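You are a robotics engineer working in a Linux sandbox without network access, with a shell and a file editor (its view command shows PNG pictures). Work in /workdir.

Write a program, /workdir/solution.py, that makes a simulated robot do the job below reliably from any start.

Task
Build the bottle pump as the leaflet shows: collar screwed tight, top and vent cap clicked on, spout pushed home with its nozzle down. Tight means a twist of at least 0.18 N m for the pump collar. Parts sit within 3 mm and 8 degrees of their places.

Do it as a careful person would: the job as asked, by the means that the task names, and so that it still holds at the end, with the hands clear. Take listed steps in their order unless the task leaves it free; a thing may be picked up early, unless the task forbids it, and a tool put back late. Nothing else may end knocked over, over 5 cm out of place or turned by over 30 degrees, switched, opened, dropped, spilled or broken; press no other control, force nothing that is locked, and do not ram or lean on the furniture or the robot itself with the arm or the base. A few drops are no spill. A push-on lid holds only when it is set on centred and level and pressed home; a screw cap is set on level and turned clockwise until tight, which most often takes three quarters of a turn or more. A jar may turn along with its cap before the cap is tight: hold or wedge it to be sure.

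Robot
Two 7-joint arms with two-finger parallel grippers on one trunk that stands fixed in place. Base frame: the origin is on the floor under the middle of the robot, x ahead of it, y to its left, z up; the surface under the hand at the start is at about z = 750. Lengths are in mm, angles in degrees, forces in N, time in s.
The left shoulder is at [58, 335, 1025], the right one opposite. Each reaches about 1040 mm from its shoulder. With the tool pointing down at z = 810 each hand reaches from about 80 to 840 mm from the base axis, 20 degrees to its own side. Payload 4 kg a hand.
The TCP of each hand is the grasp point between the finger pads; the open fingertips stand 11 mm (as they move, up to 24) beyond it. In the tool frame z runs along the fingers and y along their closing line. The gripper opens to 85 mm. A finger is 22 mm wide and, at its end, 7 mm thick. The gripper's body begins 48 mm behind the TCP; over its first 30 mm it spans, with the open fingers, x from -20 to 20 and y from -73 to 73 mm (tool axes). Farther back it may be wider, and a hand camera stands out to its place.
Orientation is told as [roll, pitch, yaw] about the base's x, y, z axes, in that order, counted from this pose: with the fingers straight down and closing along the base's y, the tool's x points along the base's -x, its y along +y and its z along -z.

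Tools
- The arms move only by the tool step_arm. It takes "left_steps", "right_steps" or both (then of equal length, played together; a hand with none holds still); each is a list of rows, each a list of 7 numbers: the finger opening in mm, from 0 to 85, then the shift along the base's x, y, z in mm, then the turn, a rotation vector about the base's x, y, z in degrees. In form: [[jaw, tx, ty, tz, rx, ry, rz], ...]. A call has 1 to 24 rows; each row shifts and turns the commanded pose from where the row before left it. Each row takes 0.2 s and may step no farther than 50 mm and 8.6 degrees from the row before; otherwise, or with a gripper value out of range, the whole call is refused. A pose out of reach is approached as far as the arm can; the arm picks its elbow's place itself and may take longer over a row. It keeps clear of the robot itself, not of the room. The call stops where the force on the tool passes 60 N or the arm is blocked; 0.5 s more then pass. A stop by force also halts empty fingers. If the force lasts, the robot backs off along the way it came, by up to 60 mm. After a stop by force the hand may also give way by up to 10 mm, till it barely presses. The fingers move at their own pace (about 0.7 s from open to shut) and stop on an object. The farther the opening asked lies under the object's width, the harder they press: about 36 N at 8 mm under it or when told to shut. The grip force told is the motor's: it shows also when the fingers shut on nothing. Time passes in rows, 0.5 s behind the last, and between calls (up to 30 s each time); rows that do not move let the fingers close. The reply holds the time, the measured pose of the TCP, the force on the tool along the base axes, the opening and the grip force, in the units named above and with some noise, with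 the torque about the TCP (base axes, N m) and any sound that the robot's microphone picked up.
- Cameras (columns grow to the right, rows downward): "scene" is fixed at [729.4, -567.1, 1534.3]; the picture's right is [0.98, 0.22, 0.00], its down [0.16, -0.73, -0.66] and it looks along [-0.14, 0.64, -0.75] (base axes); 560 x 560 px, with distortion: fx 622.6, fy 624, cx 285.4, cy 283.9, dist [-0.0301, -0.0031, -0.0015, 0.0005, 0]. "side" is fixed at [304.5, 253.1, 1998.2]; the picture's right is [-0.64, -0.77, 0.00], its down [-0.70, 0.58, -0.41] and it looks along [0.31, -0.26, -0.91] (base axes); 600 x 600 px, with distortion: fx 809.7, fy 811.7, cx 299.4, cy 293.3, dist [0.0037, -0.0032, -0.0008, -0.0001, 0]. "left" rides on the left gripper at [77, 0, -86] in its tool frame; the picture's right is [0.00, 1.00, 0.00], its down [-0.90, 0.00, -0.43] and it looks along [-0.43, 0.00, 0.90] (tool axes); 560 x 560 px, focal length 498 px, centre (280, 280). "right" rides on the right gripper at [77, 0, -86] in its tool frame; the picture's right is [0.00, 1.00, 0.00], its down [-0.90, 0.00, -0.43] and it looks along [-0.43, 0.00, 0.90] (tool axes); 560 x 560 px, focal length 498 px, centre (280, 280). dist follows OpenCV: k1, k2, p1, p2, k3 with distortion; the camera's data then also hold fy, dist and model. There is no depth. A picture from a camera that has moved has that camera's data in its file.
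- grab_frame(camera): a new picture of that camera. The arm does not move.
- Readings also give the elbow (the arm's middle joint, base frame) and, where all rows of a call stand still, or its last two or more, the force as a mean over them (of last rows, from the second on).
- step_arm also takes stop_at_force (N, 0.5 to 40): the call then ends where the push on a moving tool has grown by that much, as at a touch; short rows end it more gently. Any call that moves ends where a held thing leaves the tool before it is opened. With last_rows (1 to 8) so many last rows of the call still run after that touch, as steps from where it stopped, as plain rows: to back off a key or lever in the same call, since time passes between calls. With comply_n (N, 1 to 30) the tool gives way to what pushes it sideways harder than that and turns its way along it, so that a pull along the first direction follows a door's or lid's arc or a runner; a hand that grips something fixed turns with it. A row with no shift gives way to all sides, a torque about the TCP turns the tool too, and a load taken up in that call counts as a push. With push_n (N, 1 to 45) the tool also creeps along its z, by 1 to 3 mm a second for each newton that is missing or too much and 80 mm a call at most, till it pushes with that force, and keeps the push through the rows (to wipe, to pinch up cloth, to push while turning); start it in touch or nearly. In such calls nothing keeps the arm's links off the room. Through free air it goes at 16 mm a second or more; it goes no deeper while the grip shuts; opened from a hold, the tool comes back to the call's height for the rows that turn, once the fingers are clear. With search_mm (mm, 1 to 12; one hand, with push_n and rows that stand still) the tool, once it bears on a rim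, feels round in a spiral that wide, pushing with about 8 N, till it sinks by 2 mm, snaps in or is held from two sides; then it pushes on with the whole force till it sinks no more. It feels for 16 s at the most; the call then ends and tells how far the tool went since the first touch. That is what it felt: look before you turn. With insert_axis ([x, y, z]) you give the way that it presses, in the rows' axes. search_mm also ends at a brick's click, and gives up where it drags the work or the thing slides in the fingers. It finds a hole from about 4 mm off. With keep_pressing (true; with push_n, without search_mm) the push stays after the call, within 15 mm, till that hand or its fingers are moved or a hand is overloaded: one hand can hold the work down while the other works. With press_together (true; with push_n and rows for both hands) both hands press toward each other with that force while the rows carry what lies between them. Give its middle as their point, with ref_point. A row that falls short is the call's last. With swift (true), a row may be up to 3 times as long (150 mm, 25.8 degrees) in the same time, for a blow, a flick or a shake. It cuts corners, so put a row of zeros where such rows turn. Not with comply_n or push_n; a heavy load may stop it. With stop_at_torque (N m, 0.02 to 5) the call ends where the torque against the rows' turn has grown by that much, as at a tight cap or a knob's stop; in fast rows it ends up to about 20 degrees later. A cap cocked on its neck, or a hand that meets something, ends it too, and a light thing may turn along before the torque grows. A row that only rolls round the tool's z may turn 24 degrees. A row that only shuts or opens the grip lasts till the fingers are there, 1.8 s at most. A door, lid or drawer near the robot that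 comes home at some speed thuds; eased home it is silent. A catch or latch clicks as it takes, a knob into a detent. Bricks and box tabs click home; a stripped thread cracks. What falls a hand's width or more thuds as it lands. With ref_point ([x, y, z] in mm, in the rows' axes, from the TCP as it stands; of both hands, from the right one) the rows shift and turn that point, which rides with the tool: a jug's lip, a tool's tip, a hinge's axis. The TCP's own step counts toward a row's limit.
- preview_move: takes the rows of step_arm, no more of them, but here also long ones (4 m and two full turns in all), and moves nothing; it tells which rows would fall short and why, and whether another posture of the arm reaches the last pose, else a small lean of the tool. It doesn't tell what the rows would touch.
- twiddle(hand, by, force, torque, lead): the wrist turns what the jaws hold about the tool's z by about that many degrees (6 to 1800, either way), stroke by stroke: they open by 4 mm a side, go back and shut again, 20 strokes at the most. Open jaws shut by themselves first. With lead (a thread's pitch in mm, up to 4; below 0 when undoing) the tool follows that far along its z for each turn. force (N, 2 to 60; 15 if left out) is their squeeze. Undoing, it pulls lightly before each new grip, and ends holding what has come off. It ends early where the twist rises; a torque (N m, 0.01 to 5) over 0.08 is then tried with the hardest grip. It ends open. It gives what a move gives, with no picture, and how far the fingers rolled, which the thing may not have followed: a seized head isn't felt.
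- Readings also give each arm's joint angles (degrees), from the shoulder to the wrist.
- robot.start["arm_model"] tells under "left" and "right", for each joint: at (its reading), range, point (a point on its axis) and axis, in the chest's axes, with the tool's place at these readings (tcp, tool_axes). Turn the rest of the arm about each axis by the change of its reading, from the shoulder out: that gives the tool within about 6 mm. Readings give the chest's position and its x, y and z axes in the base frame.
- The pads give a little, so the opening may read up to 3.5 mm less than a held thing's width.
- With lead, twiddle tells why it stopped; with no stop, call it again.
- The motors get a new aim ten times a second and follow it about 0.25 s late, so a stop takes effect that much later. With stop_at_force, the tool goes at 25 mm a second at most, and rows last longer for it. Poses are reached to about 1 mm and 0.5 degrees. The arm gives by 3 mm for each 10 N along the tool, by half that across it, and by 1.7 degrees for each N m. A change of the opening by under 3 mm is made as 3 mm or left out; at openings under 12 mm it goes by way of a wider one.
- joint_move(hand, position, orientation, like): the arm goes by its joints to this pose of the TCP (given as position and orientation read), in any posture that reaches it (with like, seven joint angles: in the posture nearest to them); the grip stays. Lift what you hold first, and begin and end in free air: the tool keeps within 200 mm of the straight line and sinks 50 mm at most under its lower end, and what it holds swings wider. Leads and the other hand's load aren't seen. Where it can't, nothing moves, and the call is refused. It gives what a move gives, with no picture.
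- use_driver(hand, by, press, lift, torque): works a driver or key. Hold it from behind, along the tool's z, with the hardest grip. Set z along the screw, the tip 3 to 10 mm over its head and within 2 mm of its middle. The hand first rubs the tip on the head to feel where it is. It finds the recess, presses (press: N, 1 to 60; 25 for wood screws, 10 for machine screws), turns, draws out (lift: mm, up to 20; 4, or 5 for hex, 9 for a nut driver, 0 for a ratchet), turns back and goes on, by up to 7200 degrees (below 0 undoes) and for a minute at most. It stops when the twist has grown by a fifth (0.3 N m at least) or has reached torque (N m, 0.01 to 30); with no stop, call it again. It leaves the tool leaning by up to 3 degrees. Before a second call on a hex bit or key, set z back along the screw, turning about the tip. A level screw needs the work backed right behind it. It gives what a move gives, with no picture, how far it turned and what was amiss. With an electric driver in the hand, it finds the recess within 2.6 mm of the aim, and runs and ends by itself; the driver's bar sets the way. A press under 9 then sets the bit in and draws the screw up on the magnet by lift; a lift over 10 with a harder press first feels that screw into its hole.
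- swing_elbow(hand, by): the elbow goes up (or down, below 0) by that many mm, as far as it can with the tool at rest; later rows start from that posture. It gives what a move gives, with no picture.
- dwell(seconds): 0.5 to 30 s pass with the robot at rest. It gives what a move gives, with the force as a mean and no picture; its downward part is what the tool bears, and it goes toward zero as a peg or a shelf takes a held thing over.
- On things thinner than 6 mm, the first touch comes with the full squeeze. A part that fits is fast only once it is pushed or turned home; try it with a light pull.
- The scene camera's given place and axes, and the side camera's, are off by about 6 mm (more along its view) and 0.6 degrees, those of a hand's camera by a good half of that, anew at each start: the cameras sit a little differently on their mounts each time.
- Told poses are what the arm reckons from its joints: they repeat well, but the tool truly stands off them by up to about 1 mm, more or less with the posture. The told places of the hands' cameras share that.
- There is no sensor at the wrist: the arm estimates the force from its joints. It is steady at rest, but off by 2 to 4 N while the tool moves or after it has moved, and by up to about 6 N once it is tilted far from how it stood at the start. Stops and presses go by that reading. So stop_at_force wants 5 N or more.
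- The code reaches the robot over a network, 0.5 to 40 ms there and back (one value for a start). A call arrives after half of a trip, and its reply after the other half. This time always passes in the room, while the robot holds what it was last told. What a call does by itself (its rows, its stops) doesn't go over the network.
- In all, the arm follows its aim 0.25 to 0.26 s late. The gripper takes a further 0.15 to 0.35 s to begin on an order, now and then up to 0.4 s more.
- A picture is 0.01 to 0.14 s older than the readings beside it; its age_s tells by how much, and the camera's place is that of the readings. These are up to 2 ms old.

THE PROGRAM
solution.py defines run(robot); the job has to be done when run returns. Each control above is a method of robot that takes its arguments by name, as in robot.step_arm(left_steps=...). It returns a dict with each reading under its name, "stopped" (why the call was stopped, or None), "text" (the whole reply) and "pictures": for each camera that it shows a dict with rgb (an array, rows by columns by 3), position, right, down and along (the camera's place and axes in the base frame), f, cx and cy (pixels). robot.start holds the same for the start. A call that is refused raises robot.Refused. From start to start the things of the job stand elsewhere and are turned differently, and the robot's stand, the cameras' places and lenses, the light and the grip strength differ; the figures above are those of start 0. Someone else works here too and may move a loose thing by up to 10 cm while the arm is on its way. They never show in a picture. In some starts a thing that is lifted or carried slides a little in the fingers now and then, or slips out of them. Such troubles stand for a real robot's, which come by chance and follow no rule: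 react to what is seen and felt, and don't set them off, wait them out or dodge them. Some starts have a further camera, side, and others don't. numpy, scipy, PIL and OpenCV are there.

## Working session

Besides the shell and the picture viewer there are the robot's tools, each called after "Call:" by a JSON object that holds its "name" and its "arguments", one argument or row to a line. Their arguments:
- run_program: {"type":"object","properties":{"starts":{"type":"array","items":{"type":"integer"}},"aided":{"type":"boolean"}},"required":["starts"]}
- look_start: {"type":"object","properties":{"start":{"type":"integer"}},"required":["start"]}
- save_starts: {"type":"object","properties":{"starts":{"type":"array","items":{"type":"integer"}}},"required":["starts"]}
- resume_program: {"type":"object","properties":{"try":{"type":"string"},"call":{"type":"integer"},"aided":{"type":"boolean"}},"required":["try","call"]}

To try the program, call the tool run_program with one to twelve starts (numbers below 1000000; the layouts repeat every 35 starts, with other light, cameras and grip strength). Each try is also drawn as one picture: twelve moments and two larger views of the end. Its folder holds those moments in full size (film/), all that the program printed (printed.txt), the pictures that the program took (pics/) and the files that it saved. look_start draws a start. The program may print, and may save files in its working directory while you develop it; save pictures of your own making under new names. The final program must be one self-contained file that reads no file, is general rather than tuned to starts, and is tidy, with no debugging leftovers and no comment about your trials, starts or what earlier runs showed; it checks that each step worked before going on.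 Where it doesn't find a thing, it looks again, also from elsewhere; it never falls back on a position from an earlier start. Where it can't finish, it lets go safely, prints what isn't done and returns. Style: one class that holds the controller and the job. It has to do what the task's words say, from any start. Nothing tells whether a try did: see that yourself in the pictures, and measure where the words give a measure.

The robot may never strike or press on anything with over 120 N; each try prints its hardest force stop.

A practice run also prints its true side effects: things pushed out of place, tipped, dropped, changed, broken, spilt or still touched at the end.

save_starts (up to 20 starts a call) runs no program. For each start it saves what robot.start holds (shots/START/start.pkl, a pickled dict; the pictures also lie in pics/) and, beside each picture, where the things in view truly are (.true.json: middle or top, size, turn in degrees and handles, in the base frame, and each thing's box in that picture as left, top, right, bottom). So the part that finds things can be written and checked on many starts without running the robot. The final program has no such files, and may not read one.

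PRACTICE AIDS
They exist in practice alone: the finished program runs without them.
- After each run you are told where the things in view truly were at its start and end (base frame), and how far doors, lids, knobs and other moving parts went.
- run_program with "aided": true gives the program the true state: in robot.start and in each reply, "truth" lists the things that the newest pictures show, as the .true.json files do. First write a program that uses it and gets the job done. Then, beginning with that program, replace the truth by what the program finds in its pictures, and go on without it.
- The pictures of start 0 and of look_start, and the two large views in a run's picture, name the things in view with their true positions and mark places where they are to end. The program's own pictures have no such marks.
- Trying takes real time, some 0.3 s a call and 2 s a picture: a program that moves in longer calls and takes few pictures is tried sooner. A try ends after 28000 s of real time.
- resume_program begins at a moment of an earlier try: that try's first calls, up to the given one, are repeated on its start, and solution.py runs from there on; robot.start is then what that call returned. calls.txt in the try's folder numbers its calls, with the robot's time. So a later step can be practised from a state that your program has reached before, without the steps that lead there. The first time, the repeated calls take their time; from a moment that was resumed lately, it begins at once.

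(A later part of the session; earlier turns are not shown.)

Call:
{"name": "run_program", "arguments": {
  "starts": [3,10,14,1,11,13,15,16,17,20,21,22],
  "aided": true
}}

```text
start 3: the program ran to its end; ended at 865 s after 603 calls; force stops 0; side effects: none; picture: runs/039_start3/film.png
truly, at the start (base frame, mm): pump body middle [551.0, 54.0, 801.0], turned -166.0 degrees; pump valve middle [454.0, 202.0, 766.0], turned -110.0 degrees; pump spring middle [644.0, 43.0, 775.0], turned 157.0 degrees; spring cap middle [731.0, 90.0, 758.0], turned -44.0 degrees; pump bellows middle [658.0, -40.0, 784.0], turned -90.0 degrees; pump spout middle [689.0, 169.0, 768.0], turned 172.0 degrees; vent cap middle [459.0, -25.0, 759.0], turned -69.0 degrees; pump collar middle [634.0, -124.0, 764.0], turned 87.0 degrees; pump top middle [507.0, -105.0, 767.0], turned -87.0 degrees; pump kit tray middle [588.0, 60.0, 773.0], turned -90.0 degrees
truly, at the end (base frame, mm): pump body middle [371.0, 0.0, 796.0], turned 85.0 degrees; pump valve middle [371.0, 2.0, 844.0], turned -143.0 degrees; pump spring middle [371.0, 1.0, 848.0], turned 140.0 degrees; spring cap middle [371.0, 2.0, 870.0], turned -68.0 degrees; pump bellows middle [371.0, 2.0, 863.0], turned -73.0 degrees; pump spout middle [379.0, 81.0, 794.0], turned 85.0 degrees; vent cap middle [367.0, -42.0, 817.0], turned 16.0 degrees; pump collar middle [371.0, 2.0, 840.0], turned 51.0 degrees; pump top middle [371.0, 2.0, 896.0], turned -100.0 degrees
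The pump is built.
sab None calls 603 pics 64 real 1217 cpu 174

start 10: the program ran to its end; ended at 966 s after 684 calls; force stops 0; side effects: none; picture: runs/039_start10/film.png
truly, at the start (base frame, mm): pump body middle [609.0, 107.0, 801.0], turned -111.0 degrees; pump valve middle [504.0, 183.0, 766.0], turned -15.0 degrees; pump spring middle [790.0, 200.0, 770.0], turned 44.0 degrees; spring cap middle [720.0, 241.0, 763.0], turned 37.0 degrees; pump bellows middle [706.0, -75.0, 784.0], turned -111.0 degrees; pump spout middle [704.0, 137.0, 764.0], turned -87.0 degrees; vent cap middle [503.0, -12.0, 759.0], turned 50.0 degrees; pump collar middle [620.0, -55.0, 764.0], turned 19.0 degrees; pump top middle [727.0, -166.0, 767.0], turned 137.0 degrees; pump kit tray middle [638.0, 60.0, 773.0], turned -90.0 degrees
truly, at the end (base frame, mm): pump body middle [426.0, 1.0, 796.0], turned 80.0 degrees; pump valve middle [427.0, 2.0, 844.0], turned -57.0 degrees; pump spring middle [427.0, 3.0, 848.0], turned 1.0 degrees; spring cap middle [427.0, 3.0, 870.0], turned 55.0 degrees; pump bellows middle [426.0, 3.0, 863.0], turned -91.0 degrees; pump spout middle [441.0, 81.0, 794.0], turned 80.0 degrees; vent cap middle [419.0, -41.0, 817.0], turned 132.0 degrees; pump collar middle [427.0, 3.0, 840.0], turned -5.0 degrees; pump top middle [426.0, 3.0, 896.0], turned -154.0 degrees
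[542 p56 763s] TROUBLE the spout has left the fingers
[569 p60 801s] TROUBLE the fingers missed the spout
The pump is built.
sab None calls 684 pics 71 real 1256 cpu 163

start 14: the program ran to its end; ended at 865 s after 587 calls; force stops 0; side effects: none; picture: runs/039_start14/film.png
truly, at the start (base frame, mm): pump body middle [562.0, 203.0, 801.0], turned 29.0 degrees; pump valve middle [601.0, 315.0, 771.0], turned 1.0 degrees; pump spring middle [651.0, 299.0, 775.0], turned 149.0 degrees; spring cap middle [760.0, 244.0, 761.0], turned -44.0 degrees; pump bellows middle [672.0, 52.0, 784.0], turned 77.0 degrees; pump spout middle [774.0, 123.0, 759.0], turned -106.0 degrees; vent cap middle [578.0, 369.0, 764.0], turned 134.0 degrees; pump collar middle [682.0, -32.0, 764.0], turned -91.0 degrees; pump top middle [553.0, 89.0, 767.0], turned -88.0 degrees; pump kit tray middle [626.0, 174.0, 773.0], turned -91.0 degrees
truly, at the end (base frame, mm): pump body middle [410.0, 1.0, 796.0], turned 84.0 degrees; pump valve middle [410.0, 2.0, 844.0], turned -42.0 degrees; pump spring middle [410.0, 2.0, 848.0], turned 104.0 degrees; spring cap middle [410.0, 2.0, 870.0], turned -40.0 degrees; pump bellows middle [410.0, 3.0, 863.0], turned 60.0 degrees; pump spout middle [418.0, 82.0, 794.0], turned 84.0 degrees; vent cap middle [405.0, -41.0, 817.0], turned -129.0 degrees; pump collar middle [410.0, 2.0, 840.0], turned -89.0 degrees; pump top middle [410.0, 3.0, 896.0], turned -103.0 degrees; pump kit tray middle [626.0, 174.0, 773.0], turned -91.0 degrees
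The pump is built.
sab None calls 587 pics 60 real 1697 cpu 434

start 1: the program ran to its end; ended at 832 s after 607 calls; force stops 0; side effects: none; picture: runs/039_start1/film.png
truly, at the start (base frame, mm): pump body middle [512.0, 103.0, 801.0], turned 173.0 degrees; pump valve middle [531.0, 298.0, 771.0], turned 5.0 degrees; pump spring middle [675.0, 125.0, 775.0], turned 82.0 degrees; spring cap middle [573.0, 222.0, 763.0], turned -107.0 degrees; pump bellows middle [680.0, 61.0, 784.0], turned -152.0 degrees; pump spout middle [658.0, 220.0, 781.0], turned -90.0 degrees; vent cap middle [584.0, 293.0, 764.0], turned -133.0 degrees; pump collar middle [636.0, -99.0, 764.0], turned 97.0 degrees; pump top middle [560.0, -53.0, 767.0], turned 99.0 degrees; pump kit tray middle [588.0, 60.0, 773.0], turned -90.0 degrees; pump leaflet middle [830.0, 182.0, 883.0], turned -90.0 degrees
truly, at the end (base frame, mm): pump body middle [374.0, -3.0, 796.0], turned 83.0 degrees; pump valve middle [374.0, -2.0, 844.0], turned -43.0 degrees; pump spring middle [374.0, -3.0, 848.0], turned 22.0 degrees; spring cap middle [375.0, -2.0, 870.0], turned -113.0 degrees; pump bellows middle [374.0, -2.0, 863.0], turned -168.0 degrees; pump spout middle [383.0, 77.0, 794.0], turned 83.0 degrees; vent cap middle [369.0, -46.0, 817.0], turned 28.0 degrees; pump collar middle [374.0, -2.0, 840.0], turned 120.0 degrees; pump top middle [374.0, -2.0, 896.0], turned 94.0 degrees
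[263 p34 344s] TROUBLE the spring does not go down onto its seat
The pump is built.
sab None calls 607 pics 63 real 1083 cpu 137

start 11: the program ran to its end; ended at 815 s after 586 calls; force stops 0; side effects: none; picture: runs/039_start11/film.png
truly, at the start (base frame, mm): pump body middle [559.0, -41.0, 801.0], turned 104.0 degrees; pump valve middle [605.0, 207.0, 771.0], turned 87.0 degrees; pump spring middle [631.0, 54.0, 775.0], turned -90.0 degrees; spring cap middle [789.0, 5.0, 758.0], turned 161.0 degrees; pump bellows middle [712.0, 19.0, 784.0], turned -180.0 degrees; pump spout middle [708.0, 120.0, 781.0], turned -90.0 degrees; vent cap middle [538.0, -131.0, 764.0], turned 164.0 degrees; pump collar middle [703.0, -192.0, 764.0], turned 67.0 degrees; pump top middle [575.0, -205.0, 767.0], turned -13.0 degrees; pump kit tray middle [638.0, -40.0, 773.0], turned -90.0 degrees
truly, at the end (base frame, mm): pump body middle [420.0, 10.0, 796.0], turned 82.0 degrees; pump valve middle [420.0, 11.0, 844.0], turned 56.0 degrees; pump spring middle [420.0, 12.0, 848.0], turned -106.0 degrees; spring cap middle [420.0, 11.0, 870.0], turned 147.0 degrees; pump bellows middle [420.0, 11.0, 863.0], turned 163.0 degrees; pump spout middle [432.0, 90.0, 794.0], turned 82.0 degrees; vent cap middle [414.0, -33.0, 817.0], turned -108.0 degrees; pump collar middle [420.0, 11.0, 840.0], turned 77.0 degrees; pump top middle [420.0, 11.0, 896.0], turned 9.0 degrees
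The pump is built.
sab None calls 586 pics 61 real 1058 cpu 130

start 13: the program ran to its end; ended at 244 s after 182 calls; force stops 0; side effects: none; picture: runs/039_start13/film.png
truly, at the start (base frame, mm): pump body middle [584.0, -33.0, 801.0], turned -173.0 degrees; pump valve middle [543.0, 142.0, 771.0], turned -2.0 degrees; pump spring middle [782.0, -13.0, 770.0], turned 79.0 degrees; spring cap middle [633.0, 165.0, 763.0], turned -90.0 degrees; pump bellows middle [694.0, -39.0, 784.0], turned 101.0 degrees; pump spout middle [694.0, 103.0, 764.0], turned 175.0 degrees; vent cap middle [504.0, 186.0, 759.0], turned -118.0 degrees; pump collar middle [653.0, -245.0, 764.0], turned 134.0 degrees; pump top middle [573.0, -141.0, 767.0], turned -44.0 degrees; pump kit tray middle [638.0, -40.0, 773.0], turned -90.0 degrees
truly, at the end (base frame, mm): pump body middle [472.0, -68.0, 796.0], turned -95.0 degrees; pump valve middle [543.0, 142.0, 771.0], turned -2.0 degrees; pump spring middle [782.0, -13.0, 770.0], turned 79.0 degrees; spring cap middle [633.0, 165.0, 763.0], turned -90.0 degrees; pump bellows middle [694.0, -39.0, 784.0], turned 101.0 degrees; pump spout middle [694.0, 103.0, 764.0], turned 175.0 degrees; vent cap middle [504.0, 186.0, 759.0], turned -118.0 degrees; pump collar middle [653.0, -245.0, 764.0], turned 135.0 degrees; pump top middle [573.0, -141.0, 767.0], turned -44.0 degrees
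[62 p11 92s] TROUBLE the body did not stand still for the camera
[78 p15 112s] TROUBLE the body did not stand still for the camera
[94 p19 131s] TROUBLE the body did not stand still for the camera
[112 p23 153s] TROUBLE the body did not stand still for the camera
[128 p27 173s] TROUBLE the body did not stand still for the camera
[144 p31 192s] TROUBLE the body did not stand still for the camera
[162 p35 214s] TROUBLE the body did not stand still for the camera
[178 p39 234s] TROUBLE the body did not stand still for the camera
Stopped because the body did not stand still for the camera. Not done: set up the left camera; set up the right camera; click the vent cap on; let go of the pump; turn the body round; put the valve in; put the spring in; put the spring cap on; put the bellows on; put the collar on; screw the collar tight; click the top on; push the spout home, nozzle down.
sab None calls 182 pics 39 real 305 cpu 45

start 15: the program ran to its end; ended at 776 s after 555 calls; force stops 0; side effects: none; picture: runs/039_start15/film.png
truly, at the start (base frame, mm): pump body middle [567.0, 152.0, 801.0], turned -93.0 degrees; pump valve middle [624.0, 419.0, 771.0], turned 156.0 degrees; pump spring middle [655.0, 303.0, 775.0], turned -157.0 degrees; spring cap middle [640.0, 365.0, 763.0], turned 175.0 degrees; pump bellows middle [657.0, 77.0, 784.0], turned 124.0 degrees; pump spout middle [809.0, 302.0, 759.0], turned -113.0 degrees; vent cap middle [566.0, 341.0, 764.0], turned 83.0 degrees; pump collar middle [706.0, 188.0, 764.0], turned -26.0 degrees; pump top middle [595.0, -34.0, 767.0], turned -60.0 degrees; pump kit tray middle [640.0, 190.0, 773.0], turned -90.0 degrees
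truly, at the end (base frame, mm): pump body middle [429.0, -6.0, 796.0], turned 84.0 degrees; pump valve middle [429.0, -4.0, 844.0], turned 102.0 degrees; pump spring middle [430.0, -5.0, 848.0], turned 164.0 degrees; spring cap middle [430.0, -4.0, 870.0], turned 120.0 degrees; pump bellows middle [429.0, -4.0, 863.0], turned 108.0 degrees; pump spout middle [438.0, 75.0, 794.0], turned 84.0 degrees; vent cap middle [425.0, -48.0, 817.0], turned 168.0 degrees; pump collar middle [430.0, -4.0, 840.0], turned -63.0 degrees; pump top middle [429.0, -4.0, 896.0], turned -46.0 degrees; pump kit tray middle [640.0, 190.0, 773.0], turned -90.0 degrees
The pump is built.
sab None calls 555 pics 58 real 1086 cpu 124

start 16: the program ran to its end; ended at 805 s after 590 calls; force stops 0; side effects: none; picture: runs/039_start16/film.png
truly, at the start (base frame, mm): pump body middle [607.0, -98.0, 801.0], turned -101.0 degrees; pump valve middle [599.0, 53.0, 771.0], turned 46.0 degrees; pump spring middle [788.0, -68.0, 770.0], turned 123.0 degrees; spring cap middle [667.0, 5.0, 763.0], turned -176.0 degrees; pump bellows middle [708.0, -123.0, 784.0], turned -173.0 degrees; pump spout middle [690.0, 91.0, 781.0], turned -87.0 degrees; vent cap middle [528.0, -90.0, 764.0], turned 104.0 degrees; pump collar middle [689.0, -207.0, 764.0], turned -148.0 degrees; pump top middle [584.0, -208.0, 767.0], turned -178.0 degrees; pump kit tray middle [627.0, -72.0, 773.0], turned -87.0 degrees
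truly, at the end (base frame, mm): pump body middle [414.0, 3.0, 796.0], turned 72.0 degrees; pump valve middle [414.0, 4.0, 844.0], turned 37.0 degrees; pump spring middle [415.0, 4.0, 848.0], turned 154.0 degrees; spring cap middle [415.0, 5.0, 870.0], turned 152.0 degrees; pump bellows middle [414.0, 4.0, 863.0], turned -150.0 degrees; pump spout middle [439.0, 80.0, 794.0], turned 72.0 degrees; vent cap middle [401.0, -38.0, 817.0], turned 178.0 degrees; pump collar middle [414.0, 4.0, 840.0], turned -143.0 degrees; pump top middle [414.0, 4.0, 896.0], turned -144.0 degrees
The pump is built.
sab None calls 590 pics 60 real 981 cpu 108

start 17: the program ran to its end; ended at 1767 s after 1231 calls; force stops 0; side effects: none; picture: runs/039_start17/film.png
truly, at the start (base frame, mm): pump body middle [571.0, 75.0, 801.0], turned 105.0 degrees; pump valve middle [574.0, 276.0, 771.0], turned -134.0 degrees; pump spring middle [619.0, 313.0, 775.0], turned 6.0 degrees; spring cap middle [709.0, 29.0, 763.0], turned -116.0 degrees; pump bellows middle [783.0, 346.0, 781.0], turned -12.0 degrees; pump spout middle [708.0, 320.0, 781.0], turned -90.0 degrees; vent cap middle [534.0, 197.0, 764.0], turned 96.0 degrees; pump collar middle [722.0, 126.0, 764.0], turned -13.0 degrees; pump top middle [605.0, -53.0, 767.0], turned 50.0 degrees; pump kit tray middle [638.0, 160.0, 773.0], turned -90.0 degrees
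truly, at the end (base frame, mm): pump body middle [433.0, -2.0, 796.0], turned 82.0 degrees; pump valve middle [434.0, -1.0, 844.0], turned -71.0 degrees; pump spring middle [434.0, -2.0, 848.0], turned -98.0 degrees; spring cap middle [433.0, -2.0, 870.0], turned 165.0 degrees; pump bellows middle [434.0, -1.0, 863.0], turned -48.0 degrees; pump spout middle [708.0, 320.0, 781.0], turned -90.0 degrees; vent cap middle [427.0, -44.0, 817.0], turned -155.0 degrees; pump collar middle [434.0, 0.0, 840.0], turned 179.0 degrees; pump top middle [370.0, 231.0, 776.0], turned 15.0 degrees; pump kit tray middle [638.0, 160.0, 773.0], turned -90.0 degrees
[172 p26 232s] TROUBLE dropped
[595 p80 826s] TROUBLE the fingers missed the collar
[620 p84 874s] TROUBLE the fingers missed the collar
[945 p119 1406s] TROUBLE the top does not stay where it is seen
[985 p129 1457s] TROUBLE the top does not stay where it is seen
[1025 p139 1509s] TROUBLE the top does not stay where it is seen
[1067 p149 1562s] TROUBLE the top does not stay where it is seen
[1107 p159 1612s] TROUBLE the top does not stay where it is seen
[1147 p169 1661s] TROUBLE the top does not stay where it is seen
[1189 p179 1713s] TROUBLE the top does not stay where it is seen
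[1229 p189 1762s] TROUBLE the top does not stay where it is seen
Stopped because the top does not stay where it is seen. Not done: click the top on; push the spout home, nozzle down.
sab 17 calls 1231 pics 189 real 1989 cpu 499

start 20: the program ran to its end; ended at 769 s after 444 calls; force stops 0; side effects: none; picture: runs/039_start20/film.png
truly, at the start (base frame, mm): pump body middle [560.0, 68.0, 801.0], turned -52.0 degrees; pump valve middle [583.0, 238.0, 771.0], turned -16.0 degrees; pump spring middle [694.0, 215.0, 775.0], turned -1.0 degrees; spring cap middle [694.0, 277.0, 763.0], turned 138.0 degrees; pump bellows middle [719.0, 91.0, 784.0], turned -138.0 degrees; pump spout middle [739.0, 209.0, 781.0], turned -100.0 degrees; vent cap middle [559.0, 165.0, 764.0], turned -82.0 degrees; pump collar middle [664.0, -148.0, 764.0], turned -100.0 degrees; pump top middle [587.0, -62.0, 767.0], turned -123.0 degrees; pump kit tray middle [641.0, 64.0, 773.0], turned -100.0 degrees
truly, at the end (base frame, mm): pump body middle [411.0, -1.0, 796.0], turned 86.0 degrees; pump valve middle [411.0, 1.0, 844.0], turned 176.0 degrees; pump spring middle [559.0, -29.0, 769.0], turned -71.0 degrees; spring cap middle [694.0, 277.0, 763.0], turned 138.0 degrees; pump bellows middle [719.0, 91.0, 784.0], turned -138.0 degrees; pump spout middle [739.0, 209.0, 781.0], turned -100.0 degrees; vent cap middle [408.0, -43.0, 817.0], turned -41.0 degrees; pump collar middle [664.0, -148.0, 764.0], turned -100.0 degrees; pump top middle [587.0, -62.0, 767.0], turned -123.0 degrees
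[326 p46 416s] TROUBLE there is no way to take hold of the spring
[342 p50 461s] TROUBLE there is no way to take hold of the spring
[358 p54 505s] TROUBLE there is no way to take hold of the spring
[376 p58 554s] TROUBLE there is no way to take hold of the spring
[392 p62 598s] TROUBLE there is no way to take hold of the spring
[408 p66 641s] TROUBLE there is no way to take hold of the spring
[426 p70 691s] TROUBLE there is no way to take hold of the spring
[442 p74 735s] TROUBLE there is no way to take hold of the spring
Stopped because there is no way to take hold of the spring. Not done: put the spring in; put the spring cap on; put the bellows on; put the collar on; screw the collar tight; click the top on; push the spout home, nozzle down.
sab 20 calls 444 pics 74 real 1664 cpu 635

start 21: the program ran to its end; ended at 1356 s after 1119 calls; force stops 0; side effects: none; picture: runs/039_start21/film.png
truly, at the start (base frame, mm): pump body middle [526.0, 164.0, 801.0], turned 4.0 degrees; pump valve middle [623.0, 385.0, 766.0], turned 30.0 degrees; pump spring middle [647.0, 228.0, 775.0], turned -134.0 degrees; spring cap middle [645.0, 170.0, 763.0], turned -104.0 degrees; pump bellows middle [666.0, 109.0, 784.0], turned -75.0 degrees; pump spout middle [739.0, 118.0, 759.0], turned 98.0 degrees; vent cap middle [482.0, 257.0, 764.0], turned -18.0 degrees; pump collar middle [614.0, -30.0, 764.0], turned 92.0 degrees; pump top middle [502.0, 49.0, 767.0], turned -96.0 degrees; pump kit tray middle [588.0, 110.0, 773.0], turned -90.0 degrees
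truly, at the end (base frame, mm): pump body middle [371.0, -1.0, 796.0], turned 84.0 degrees; pump valve middle [371.0, 1.0, 844.0], turned -37.0 degrees; pump spring middle [371.0, 0.0, 848.0], turned -145.0 degrees; spring cap middle [632.0, 108.0, 770.0], turned 10.0 degrees; pump bellows middle [667.0, 109.0, 784.0], turned -76.0 degrees; pump spout middle [739.0, 118.0, 759.0], turned 98.0 degrees; vent cap middle [367.0, -43.0, 817.0], turned -25.0 degrees; pump collar middle [614.0, -30.0, 764.0], turned 92.0 degrees; pump top middle [502.0, 49.0, 767.0], turned -96.0 degrees; pump kit tray middle [588.0, 110.0, 773.0], turned -90.0 degrees
[204 p29 283s] TROUBLE dropped
[549 p79 718s] TROUBLE the spring cap does not stay where it is seen
[645 p103 828s] TROUBLE the spring cap does not stay where it is seen
[721 p122 917s] TROUBLE the spring cap does not stay where it is seen
[807 p143 1017s] TROUBLE the spring cap does not stay where it is seen
[867 p158 1083s] TROUBLE the spring cap does not stay where it is seen
[947 p178 1165s] TROUBLE the spring cap does not stay where it is seen
[1049 p203 1276s] TROUBLE the spring cap does not stay where it is seen
[1117 p220 1350s] TROUBLE the spring cap does not stay where it is seen
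Stopped because the spring cap does not stay where it is seen. Not done: put the spring cap on; put the bellows on; put the collar on; screw the collar tight; click the top on; push the spout home, nozzle down.
sab 21 calls 1119 pics 220 real 1526 cpu 341

start 22: the program ran to its end; ended at 1458 s after 962 calls; force stops 0; side effects: none; picture: runs/039_start22/film.png
truly, at the start (base frame, mm): pump body middle [562.0, 58.0, 801.0], turned -16.0 degrees; pump valve middle [453.0, 129.0, 766.0], turned 143.0 degrees; pump spring middle [729.0, 121.0, 770.0], turned 174.0 degrees; spring cap middle [736.0, 273.0, 758.0], turned -19.0 degrees; pump bellows middle [574.0, 214.0, 784.0], turned -56.0 degrees; pump spout middle [538.0, 352.0, 764.0], turned 27.0 degrees; vent cap middle [483.0, 327.0, 764.0], turned 47.0 degrees; pump collar middle [648.0, -45.0, 764.0], turned -90.0 degrees; pump top middle [559.0, -40.0, 767.0], turned -81.0 degrees; pump kit tray middle [588.0, 160.0, 773.0], turned -90.0 degrees
truly, at the end (base frame, mm): pump body middle [371.0, -2.0, 796.0], turned 85.0 degrees; pump valve middle [371.0, -1.0, 844.0], turned 119.0 degrees; pump spring middle [372.0, -1.0, 848.0], turned -48.0 degrees; spring cap middle [372.0, -1.0, 870.0], turned -1.0 degrees; pump bellows middle [372.0, 0.0, 863.0], turned 0.0 degrees; pump spout middle [538.0, 352.0, 764.0], turned 27.0 degrees; vent cap middle [368.0, -45.0, 817.0], turned 13.0 degrees; pump collar middle [377.0, 141.0, 779.0], turned 18.0 degrees; pump top middle [559.0, -40.0, 767.0], turned -81.0 degrees; pump kit tray middle [588.0, 160.0, 773.0], turned -90.0 degrees
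[357 p50 519s] TROUBLE the spring has left the fingers
[686 p96 968s] TROUBLE the collar does not stay where it is seen
[726 p106 1034s] TROUBLE the collar does not stay where it is seen
[766 p116 1101s] TROUBLE the collar does not stay where it is seen
[810 p126 1188s] TROUBLE the collar does not stay where it is seen
[850 p136 1256s] TROUBLE the collar does not stay where it is seen
[890 p146 1326s] TROUBLE the collar does not stay where it is seen
[932 p156 1399s] TROUBLE the collar does not stay where it is seen
[960 p161 1453s] TROUBLE the collar has left the fingers
Stopped because the collar has left the fingers. Not done: put the collar on; screw the collar tight; click the top on; push the spout home, nozzle down.
sab 22 calls 962 pics 161 real 1686 cpu 438
```

```bash
cd /workdir; ./lg 039 13 | head -32 | tail -22; echo; ./lg 039 17 'STEP put the collar' | grep -v ' flat \|stroke' | head -110 | cut -c1-110
```

```text
[24 p5 34s] leaflet [3. 0.]
[24 p5 34s] STEP stand the body between the arms
[25 p5 34s] choose left cost 0.4 gap 10.5 yaw 105 tilt 1
[29 p6 57s] inspect body 0.31 err [-1.3 4. -2.1] tilt 0/0
[33 p7 60s] inspect body 0.26 err [-1.6 4.1 -2.5] tilt 0/0
[33 p7 60s] flat body 0.71 0.52 beyond -63 err [-1.8 3.2 -0. ] tilt 0/0
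[33 p7 60s] both body err [-1.8 3.2 -0. ] tilt 0/0
[34 p7 60s] choose left cost 0.4 gap 10.5 yaw 105 tilt 0
[39 p7 68s] grip body 49.30 26.00 short 0.4
[41 p7 69s] choose left cost 0.2 gap 72.1 yaw -177 tilt 0
[44 p7 74s] laid body 0.00 ([750.0, 842.0], -96.0)
[46 p7 76s] STEP set up the left camera
[56 p9 89s] MOVED pump body [24. -43. 0.] to [458. -43. 796.] tilt 0 yaw -95.00 -95.00
[57 p9 90s] MOVED pump body [14. -25. 0.] to [472. -68. 796.] tilt 0 yaw -95.00 -95.00
[62 p11 92s] mount body 0.38 [-1.4 -4.8 -4.7] [-0.42 0.65 -0.31] err [-40.3 67.1 0.2] tilt 0/0
[62 p11 92s] TROUBLE the body did not stand still for the camera
[78 p15 112s] mount body 0.10 [-1.3 -12.9 1.1] [-0.06 0.25 0.05] err [-34.7 69.9 0.2] tilt 0/0
[78 p15 112s] TROUBLE the body did not stand still for the camera
[94 p19 131s] mount body 0.11 [0.3 -12.2 1.2] [-0.08 0.01 0.03] err [-34.4 71. 0.2] tilt 0/0
[94 p19 131s] TROUBLE the body did not stand still for the camera
[112 p23 153s] mount body 0.10 [-0.8 -10.6 0.9] [0.02 0.28 0.21] err [-35.4 70.8 0.2] tilt 0/0
[112 p23 153s] TROUBLE the body did not stand still for the camera

[552 p74 752s] STEP put the collar on
[552 p74 752s] SABOTAGE collar
[553 p74 752s] choose left cost 0.6 gap 4.5 yaw 165 tilt 2
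[557 p75 758s] inspect collar 0.41 err [-0.3 -1.4 0.1] tilt 1/0
[561 p76 760s] inspect collar 0.34 err [-0.2 -0.7 -0.4] tilt 0/0
[561 p76 760s] both collar err [-0.1 -0.8 -0. ] tilt 0/0
[562 p76 760s] choose left cost 1.2 gap 4.0 yaw 165 tilt 0
[567 p76 768s] grip collar 58.10 25.30 short 0.4
[572 p76 774s] SABOTAGE over
[580 p78 781s] search collar 0.54 err [0.1 -0.7 0.8] tilt 169/168
[584 p79 786s] inspect collar 0.46 err [0.2 0. -1.5] tilt 170/168
[588 p80 791s] inspect collar 0.43 err [0.1 0.1 -0.6] tilt 169/168
[588 p80 791s] both collar err [0.1 0. -0.6] tilt 169/168
[589 p80 791s] choose left cost 2.6 gap 4.4 yaw 92 tilt 46
[593 p80 824s] grip collar 59.90 28.00 short 0.1
[595 p80 826s] TROUBLE the fingers missed the collar
[603 p82 832s] search collar 0.54 err [-0.8 -0.9 1.4] tilt 169/169
[607 p83 836s] inspect collar 0.46 err [-0.2 -0.4 -0.8] tilt 172/169
[611 p84 842s] inspect collar 0.38 err [-0.3 -0.3 0.4] tilt 169/169
[611 p84 842s] both collar err [-0.3 -0.3 0.4] tilt 169/169
[614 p84 864s] choose right cost 2.5 gap 4.4 yaw -89 tilt 26
[618 p84 872s] grip collar 59.90 28.20 short -1.1
[620 p84 874s] TROUBLE the fingers missed the collar
[630 p86 886s] search collar 0.56 err [-1.1 -1. 1. ] tilt 170/169
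[634 p87 891s] inspect collar 0.47 err [-0.4 -0.3 -0.8] tilt 170/169
[638 p88 896s] inspect collar 0.41 err [-0.3 -0.2 0.1] tilt 169/169
[638 p88 896s] both collar err [-0.3 -0.2 0.1] tilt 169/169
[639 p88 896s] choose left cost 2.9 gap 4.4 yaw -132 tilt 44
[646 p88 933s] grip collar 59.20 32.20 short -0.1
[649 p89 935s] reverse collar 0.69 0.52
[649 p89 935s] load collar 0.69 [-1.2 0.3 0.5] err [-1.3 -0.4 0.1] tilt 171/171
[650 p89 935s] choose left cost 30.4 gap 9.7 yaw 98 tilt 51
[653 p89 946s] laid collar 0.20 ([748.0, 811.0], -166.0)
[659 p90 957s] inspect collar 0.67 err [0. 0.6 -0.5] tilt 90/90
[663 p91 962s] inspect collar 0.44 err [-1.2 0.1 -0.9] tilt 90/90
[663 p91 962s] both collar err [-1.2 0.1 -0.9] tilt 90/90
[664 p91 962s] choose left cost 3.3 gap 5.3 yaw 104 tilt 44
[670 p91 977s] grip collar 57.40 26.00 short -0.1
[673 p92 979s] reverse collar 0.68 0.29
[673 p92 979s] load collar 0.68 [-0.6 -1.5 0.3] err [-0.1 0.1 0.4] tilt 86/90
[674 p92 979s] choose left cost 4.1 gap 1.7 yaw 120 tilt 42
[677 p92 988s] laid collar 0.90 ([750.0, 771.0], -142.0)
[683 p93 995s] inspect collar 0.30 err [-0.3 0. -0.1] tilt 0/0
[687 p94 1000s] inspect collar 0.31 err [-0.3 -0.2 -0.1] tilt 0/0
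[687 p94 1000s] both collar err [-0.2 -0.2 0.2] tilt 0/0
[688 p94 1000s] choose left cost 1.2 gap 4.0 yaw 165 tilt 0
[693 p94 1011s] grip collar 57.40 25.50 short 0.2
[695 p94 1012s] choose left cost 0.0 gap 4.5 yaw 139 tilt 0
[699 p95 1018s] reverse collar 0.55 0.43
[699 p95 1018s] load collar 0.55 [-0.4 -0.7 -0.3] err [-0. 0.5 0.3] tilt 0/0
[699 p95 1018s] pump body 0.66 err [0.3 0.5 0.2] tilt 0/0
[706 p95 1030s] down collar gap -0.5 [-1.3 0.8 1.2] ([840.0, 858.0], -168.0)
[712 p96 1034s] pump body 0.71 err [-0.1 0.2 0.2] tilt 0/0
[712 p96 1034s] seat collar 0.68 0.37 [-0.3 0.2 -0.9] 0 err [-0.1 -0.3 -0.7] tilt 0/0
[712 p96 1034s] STEP screw the collar tight
[716 p97 1040s] pump body 0.66 err [-0.2 0.2 0.2] tilt 0/0
[720 p97 1050s] steady 18.10 [-45.1, 90.3, -62.2, 123.8, -44.4, 3.1, 151.3]
[722 p98 1050s] pump body 0.64 err [-0.3 -0.1 0.2] tilt 0/0
[818 p99 1217s] pump body 0.62 err [0.5 -0.2 0.2] tilt 0/0
[818 p99 1217s] seat collar 0.80 0.55 [-0.4 0.1 -0.4] 0 err [-0.6 -0.9 -0.2] tilt 0/0
[818 p99 1217s] STEP click the top on
[818 p99 1217s] SABOTAGE top
[819 p99 1217s] choose left cost 1.2 gap 4.0 yaw 120 tilt 1
[823 p100 1226s] inspect top 0.62 err [-0.2 0.1 -1.4] tilt 0/0
[827 p101 1228s] inspect top 0.50 err [-0.7 0.7 -2.8] tilt 0/0
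[827 p101 1228s] both top err [-0.2 -0.3 -0. ] tilt 0/0
[828 p101 1228s] choose left cost 1.2 gap 4.0 yaw 150 tilt 0
[832 p101 1236s] grip top 51.10 19.50 short 0.0
[837 p101 1244s] SABOTAGE over
[851 p103 1263s] search top 0.66 err [-0.8 -0.6 -1.3] tilt 178/180
[857 p104 1274s] inspect top 0.85 err [-0.6 -0.3 -1.5] tilt 179/180
[861 p105 1279s] inspect top 0.62 err [-0.4 -0.3 -0.4] tilt 179/180
[861 p105 1279s] both top err [-0.4 -0.3 -0.4] tilt 179/180
[864 p105 1298s] choose right cost 2.4 gap 4.5 yaw 156 tilt 26
[870 p105 1306s] grip top 52.20 25.90 short 0.2
[873 p106 1308s] reverse top 0.68 0.51
[873 p106 1308s] load top 0.68 [-1.7 1.1 0.6] err [-2.4 0.6 -0.6] tilt 179/179
[874 p106 1308s] choose right cost 63.2 gap 3.8 yaw 104 tilt 26
[878 p106 1318s] laid top -0.70 ([750.0, 774.0], 86.0)
[886 p107 1329s] inspect top 0.83 err [-0.6 -0.6 -0.5] tilt 180/180
[890 p108 1333s] inspect top 0.63 err [-0.5 -1. 0.2] tilt 178/180
[890 p108 1333s] both top err [-0.5 -1. 0.2] tilt 178/180
[891 p108 1333s] choose left cost 1.1 gap 4.9 yaw 161 tilt 26
[895 p108 1345s] grip top 51.40 19.80 short 0.8
[898 p109 1347s] reverse top 0.72 0.49
[898 p109 1347s] load top 0.72 [-1.4 -0.4 1. ] err [-2.1 0.6 0.2] tilt 179/179
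[899 p109 1347s] choose left cost 30.4 gap 15.1 yaw 104 tilt 64
[902 p109 1357s] laid top -0.90 ([744.0, 807.0], 16.0)
[909 p110 1362s] inspect top 0.52 err [0.9 0. -6.7] tilt 90/90
[913 p111 1367s] inspect top 0.23 err [-0.2 0.4 -0.3] tilt 92/90
[913 p111 1367s] both top err [-0.2 0.4 -0.3] tilt 91/90
[917 p112 1372s] inspect top 0.54 err [-0.2 0.6 -7.2] tilt 90/90
[921 p113 1377s] inspect top 0.26 err [0.3 1.7 1.2] tilt 89/90
[921 p113 1377s] both top err [0.3 1.7 1.3] tilt 89/90
[925 p114 1382s] inspect top 0.54 err [-0.4 0.8 -7.3] tilt 90/90
[929 p115 1386s] inspect top 0.29 err [0.1 0.3 0.4] tilt 90/90
[929 p115 1386s] both top err [0.1 0.4 0.3] tilt 90/90
[933 p116 1392s] inspect top 0.54 err [-0.3 0.8 -7.3] tilt 90/90
[937 p117 1396s] inspect top 0.25 err [0.3 0.1 0.6] tilt 89/90
[937 p117 1396s] both top err [0.3 0.1 0.6] tilt 89/90
[941 p118 1402s] inspect top 0.54 err [-0.6 0.7 -7.3] tilt 90/90
[945 p119 1406s] inspect top 0.26 err [0.1 0.3 0.4] tilt 90/90
[945 p119 1406s] both top err [0.1 0.1 0.5] tilt 90/90
[945 p119 1406s] TROUBLE the top does not stay where it is seen
[949 p120 1412s] inspect top 0.53 err [-0.3 0.7 -7.3] tilt 90/90
[953 p121 1416s] inspect top 0.26 err [-0.1 0.4 -0.2] tilt 91/90
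[953 p121 1416s] both top err [-0.1 0.4 -0.2] tilt 91/90
[957 p122 1422s] inspect top 0.53 err [-0.5 0.6 -7.1] tilt 90/90
[961 p123 1426s] inspect top 0.25 err [-0.1 0.4 -0. ] tilt 91/90
[961 p123 1426s] both top err [-0. 0. 0.1] tilt 90/90
```

```bash
cd /workdir && ./lg 039 21 'SABOTAGE spring cap' | grep -v ' flat ' | head -42 | cut -c1-110; echo; ./lg 039 22 'SABOTAGE collar' | grep -v ' flat ' | sed -n '8,20p' | cut -c1-110;  ./lg 039 22 'SABOTAGE collar' | grep -v ' flat ' | tail -12 | cut -c1-150; echo; ./lg 039 20 'SABOTAGE spring' | sed -n 7,18p
```

```text
[462 p60 618s] SABOTAGE spring cap
[463 p60 618s] choose left cost 0.3 gap 4.8 yaw 150 tilt 2
[467 p61 624s] inspect spring cap 0.54 err [0.8 0.7 1.7] tilt 1/0
[471 p62 626s] inspect spring cap 0.63 err [0.8 1.3 1.1] tilt 1/0
[471 p62 626s] both spring cap err [0.2 1.6 0. ] tilt 0/0
[472 p62 626s] choose left cost 1.2 gap 4.0 yaw 150 tilt 0
[476 p62 635s] grip spring cap 30.00 20.30 short -0.2
[481 p62 642s] SABOTAGE over
[489 p64 649s] search spring cap 0.28 err [2.2 0.7 -2.5] tilt 3/135
[493 p65 655s] inspect spring cap 0.39 err [2.7 0.9 -1.4] tilt 46/135
[497 p66 658s] inspect spring cap 0.13 err [-1.9 0.6 -6.5] tilt 75/135
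[497 p66 658s] both spring cap err [-1.9 0.4 -6.9] tilt 72/135
[501 p67 665s] inspect spring cap 0.20 err [3.4 1.3 0.8] tilt 60/135
[505 p68 668s] inspect spring cap 0.12 err [-2.1 1.4 -11.3] tilt 67/135
[513 p70 677s] search spring cap 0.26 err [1.4 0.3 -4.2] tilt 3/135
[517 p71 683s] inspect spring cap 0.39 err [2.7 0.8 -1.3] tilt 47/135
[521 p72 687s] inspect spring cap 0.11 err [-2.1 -1.6 -8. ] tilt 76/135
[529 p74 696s] search spring cap 0.12 err [28. 208.5 -13.8] tilt 5/135
[533 p75 701s] inspect spring cap 0.03 err [26. 216.3 3.5] tilt 84/135
[541 p77 707s] search spring cap 0.14 err [-120.7 202.8 -24.2] tilt 1/135
[545 p78 713s] inspect spring cap 0.12 err [-160.7 224.8 -4.1] tilt 107/135
[549 p79 718s] inspect spring cap 0.02 err [-143.1 246.4 -12.2] tilt 75/135
[549 p79 718s] TROUBLE the spring cap does not stay where it is seen
[557 p81 727s] search spring cap 0.35 err [2.4 -0.1 -3. ] tilt 7/135
[561 p82 733s] inspect spring cap 0.42 err [2.8 0.7 -1.3] tilt 47/135
[565 p83 737s] inspect spring cap 0.10 err [-0.9 -2.1 -8.8] tilt 67/135
[573 p85 747s] search spring cap 0.26 err [1.5 0.4 -3.5] tilt 1/135
[577 p86 754s] inspect spring cap 0.40 err [2.7 0.8 -1.5] tilt 46/135
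[581 p87 758s] inspect spring cap 0.10 err [-1.9 -1.8 -7. ] tilt 76/135
[589 p89 767s] search spring cap 0.14 err [-32.2 -141.3 -3.3] tilt 112/135
[593 p90 772s] inspect spring cap 0.09 err [-34.1 -141.5 -12.6] tilt 112/135
[601 p92 779s] search spring cap 0.09 err [-11. -115.1 -3.6] tilt 84/135
[613 p95 793s] search spring cap 0.16 err [-109.8 206.4 -2. ] tilt 68/135
[617 p96 799s] inspect spring cap 0.05 err [-117.9 203.8 -12. ] tilt 81/135
[625 p98 807s] search spring cap 0.09 err [25.9 209.1 1.5] tilt 60/135
[637 p101 818s] search spring cap 0.15 err [-5.4 -112.5 -6.8] tilt 98/135
[641 p102 823s] inspect spring cap 0.14 err [-30.7 -138.2 -4.8] tilt 91/135
[645 p103 828s] inspect spring cap 0.08 err [-30.7 -138.3 -4.7] tilt 91/135
[645 p103 828s] TROUBLE the spring cap does not stay where it is seen
[653 p105 837s] search spring cap 0.38 err [2.4 -0.5 1.3] tilt 53/135
[657 p106 844s] inspect spring cap 0.40 err [2.9 0.7 -0.6] tilt 47/135
[661 p107 848s] inspect spring cap 0.12 err [-1.6 -1.8 -7.1] tilt 76/135

[638 p84 892s] SABOTAGE over
[646 p86 899s] search collar 0.59 err [0. 0.9 -0.5] tilt 162/162
[650 p87 904s] inspect collar 0.31 err [0.1 1. -12.3] tilt 0/162
[654 p88 910s] inspect collar 0.45 err [-0.1 1.1 -0.6] tilt 162/162
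[654 p88 910s] both collar err [-0.1 1.1 -0.4] tilt 162/162
[658 p89 919s] inspect collar 0.31 err [0.3 1.1 -12.1] tilt 1/162
[662 p90 925s] inspect collar 0.32 err [0.2 1.1 -1.1] tilt 165/162
[662 p90 925s] both collar err [-0.2 1.1 -0.2] tilt 162/162
[666 p91 933s] inspect collar 0.31 err [0.1 1.1 -12.1] tilt 1/162
[670 p92 939s] inspect collar 0.45 err [-0.2 1. -0.5] tilt 162/162
[670 p92 939s] both collar err [-0.2 1. -0.3] tilt 162/162
[674 p93 948s] inspect collar 0.30 err [0. 1. -12.1] tilt 1/162
[678 p94 954s] inspect collar 0.34 err [-0.1 1. -1.1] tilt 164/162
[940 p158 1412s] inspect collar 0.45 err [-0.4 1.3 -0.7] tilt 162/162
[940 p158 1412s] both collar err [-0.4 1.3 -0.7] tilt 162/162
[944 p159 1420s] inspect collar 0.46 err [-0.2 1.1 -0.8] tilt 162/162
[948 p160 1426s] inspect collar 0.45 err [-0.2 1.1 -0.6] tilt 162/162
[948 p160 1426s] both collar err [-0.2 1.1 -0.4] tilt 162/162
[949 p160 1426s] choose left cost 0.2 gap 5.5 yaw -180 tilt 13
[953 p160 1438s] grip collar 57.70 21.70 short -0.1
[956 p161 1439s] reverse collar 0.63 0.49
[956 p161 1439s] load collar 0.63 [-1. -0.5 -0.3] err [-0.4 1. 0.6] tilt 162/161
[957 p161 1439s] choose left cost 30.3 gap 15.0 yaw 103 tilt 59
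[960 p161 1453s] stop stopped in row 11 (left hand): the held thing left the tool; the commanded pose is now the measured one
[960 p161 1453s] TROUBLE the collar has left the fingers

[298 p42 382s] choose left cost 0.0 gap 5.5 yaw 165 tilt 0
[305 p42 393s] grip spring 28.10 42.80 short 0.3
[310 p42 401s] MOVED pump spring [13. -46. 0.] to [559. -29. 769.] tilt 90 yaw 106.00 -71.00
[310 p42 401s] SABOTAGE over
[318 p44 408s] search spring 0.23 err [0.9 0.9 -1.6] tilt 95/90
[322 p45 413s] inspect spring 0.28 err [2.7 -0.2 -2.8] tilt 90/90
[326 p46 416s] inspect spring 0.23 err [3.2 -0.1 0.4] tilt 90/90
[326 p46 416s] both spring err [3.1 -0. 1.2] tilt 90/90
[326 p46 416s] TROUBLE there is no way to take hold of the spring
[334 p48 452s] search spring 0.17 err [3.4 1.1 -3.4] tilt 90/90
[338 p49 457s] inspect spring 0.25 err [2.7 0.2 -3.7] tilt 90/90
[342 p50 461s] inspect spring 0.21 err [2.6 -0.5 1.4] tilt 90/90
```

```bash
cd /workdir && ./lg 039 1 'put the spring in' 'put the spring cap' | grep -v ' flat \|pump body' | cut -c1-120; ./lg 039 10 'push the spout' | grep -v ' flat \|pump body\|bear' | head -40 | cut -c1-130
```

```text
[176 p26 234s] STEP put the spring in
[177 p26 234s] choose left cost 0.0 gap 5.3 yaw 150 tilt 1
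[181 p27 238s] inspect spring 0.32 err [-0.3 1.1 -0. ] tilt 3/0
[185 p28 241s] inspect spring 0.29 err [0.1 -0.3 0.6] tilt 3/0
[185 p28 241s] both spring err [0.2 -0. 0. ] tilt 0/0
[186 p28 241s] choose left cost 0.0 gap 5.6 yaw 150 tilt 0
[190 p28 248s] grip spring 28.40 34.30 short 0.7
[192 p28 249s] choose left cost 0.0 gap 5.7 yaw 132 tilt 0
[197 p29 258s] load spring 0.73 [-1.1 -0. 0.4] err [-1.1 0.6 -1.8] tilt 0/0
[200 p29 265s] down spring gap 7.8 [2.4 -1.4 0.3] ([838.0, 878.0], 64.0)
[205 p30 269s] load spring 0.74 [-0.2 -0.4 0.3] err [-0.1 0.8 -2.2] tilt 0/0
[208 p30 277s] down spring gap 6.7 [-0.3 -1.5 -1.4] ([836.0, 879.0], 63.0)
[213 p31 280s] load spring 0.74 [-1.2 0. -0. ] err [-0.6 1.5 -2.1] tilt 3/3
[220 p31 291s] down spring gap 7.0 [-1. -1.2 1.6] ([837.0, 878.0], 63.0)
[225 p32 294s] load spring 0.73 [-0.1 0.2 0. ] err [-1.3 1. -2.9] tilt 3/4
[232 p32 305s] down spring gap 6.9 [-0.6 -2.3 0.7] ([838.0, 878.0], 63.0)
[237 p33 309s] load spring 0.73 [-0.3 -0. -0. ] err [-0.8 1.1 -3.1] tilt 3/3
[244 p33 319s] down spring gap 5.3 [1.4 -1.3 -1.4] ([835.0, 878.0], 60.0)
[249 p34 323s] load spring 0.72 [-2.1 -0.4 -0.3] err [-0.6 1.4 -2.4] tilt 8/8
[256 p34 333s] down spring gap 6.6 [0.4 -1.2 0.2] ([838.0, 878.0], 60.0)
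[258 p34 334s] choose left cost 0.0 gap 19.1 yaw 120 tilt 8
[261 p34 341s] laid spring -3.00 ([750.0, 790.0], 48.0)
[263 p34 344s] TROUBLE the spring does not go down onto its seat
[264 p34 344s] choose left cost 0.1 gap 5.5 yaw 150 tilt 0
[268 p35 346s] inspect spring 0.28 err [-1.1 0.1 0.1] tilt 1/0
[272 p36 348s] inspect spring 0.28 err [-1.4 1. -3.1] tilt 1/0
[272 p36 348s] both spring err [-0.6 0.2 0.2] tilt 0/0
[273 p36 348s] choose left cost 0.1 gap 5.5 yaw 150 tilt 0
[279 p36 357s] grip spring 28.00 33.30 short 0.8
[281 p36 358s] choose left cost 0.0 gap 5.7 yaw 128 tilt 0
[285 p37 364s] load spring 0.71 [0.2 -0.4 1.2] err [0.7 0.4 -1.6] tilt 0/0
[288 p37 372s] down spring gap -1.4 [-0.3 -1.7 1. ] ([828.0, 868.0], 25.0)
[294 p38 376s] seat spring 0.67 0.42 [-0.1 1.3 -0.4] 4 err [0.1 -0.1 -0.3] tilt 4/0
[294 p38 376s] STEP put the spring cap on
[520 p54 735s] STEP push the spout home, nozzle down
[523 p54 744s] choose left cost 3.8 gap 5.6 yaw 93 tilt 2
[527 p55 748s] inspect spout 0.59 err [-1.3 1. -0.4] tilt 96/95
[531 p56 750s] inspect spout 0.48 err [-1.5 1.2 -0.6] tilt 91/95
[531 p56 750s] both spout err [-1.5 0.9 0.1] tilt 94/95
[532 p56 750s] choose left cost 3.8 gap 5.6 yaw 93 tilt 2
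[538 p56 760s] grip spout 11.20 21.80 short 0.2
[540 p56 761s] choose left cost 1.4 gap 16.5 yaw -101 tilt 1
[542 p56 763s] stop stopped in row 4 (left hand): the held thing left the tool; the commanded pose is now the measured one
[542 p56 763s] heard thud
[542 p56 763s] TROUBLE the spout has left the fingers
[550 p58 768s] search spout 0.57 err [-1. 0.2 -0.8] tilt 91/95
[554 p59 775s] inspect spout 0.56 err [-1. -0.1 -0.6] tilt 91/95
[558 p60 781s] inspect spout 0.44 err [-0.9 -0.1 -0.4] tilt 93/95
[558 p60 781s] both spout err [-0.9 -0.1 -0.4] tilt 93/95
[559 p60 781s] choose left cost 3.7 gap 5.6 yaw 102 tilt 3
[567 p60 798s] grip spout 0.00 0.10 short 5.6
[569 p60 801s] TROUBLE the fingers missed the spout
[577 p62 806s] search spout 0.54 err [-1.3 0.5 -2.2] tilt 90/95
[581 p63 812s] inspect spout 0.57 err [-1.1 0.3 -0.8] tilt 91/95
[585 p64 818s] inspect spout 0.47 err [-1.1 0.4 -0.9] tilt 92/95
[585 p64 818s] both spout err [-1.1 0.4 -0.9] tilt 92/95
[586 p64 818s] choose left cost 5.7 gap 5.6 yaw 101 tilt 2
[591 p64 834s] grip spout 10.90 22.30 short 0.7
[593 p64 835s] choose left cost 3.7 gap 15.7 yaw -101 tilt 2
[598 p65 846s] load spout 0.65 [1. -1.3 1.4] err [-1.5 -0.7 -0.5] tilt 91/94
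[602 p65 856s] steady 18.00 [-47.2, 96.4, -66.5, 129.0, -27.4, -8.6, 135.9]
[604 p66 857s] load spout 0.64 [-0. -0.1 -0.1] err [-1.6 -0.7 -0.5] tilt 91/94
[608 p67 863s] load spout 0.65 [-0.7 0.2 -0.1] err [-1.8 -0.5 -0. ] tilt 91/93
[613 p67 869s] plug [-17.7 -0.6 1. ] [0.4 0.9 1.1]
[617 p68 872s] spout spout 0.75 [-16.7 0.1 -0.4] roll 89.1 err [-1.7 -0.4 -0.1] tilt 89/90
[628 p69 888s] spout spout 0.77 [-16.8 -0.1 -0.4] roll 18.0 err [-1.6 -0.4 -0.8] tilt 18/18
[639 p70 901s] spout spout 0.76 [-16.6 0. 1.2] roll -0.1 err [-1.6 0.5 -0.7] tilt 5/4
[676 p71 948s] spout spout 0.75 [-25.7 -0.3 0.6] roll -0.0 err [-1.3 0.1 1.1] tilt 1/2
```

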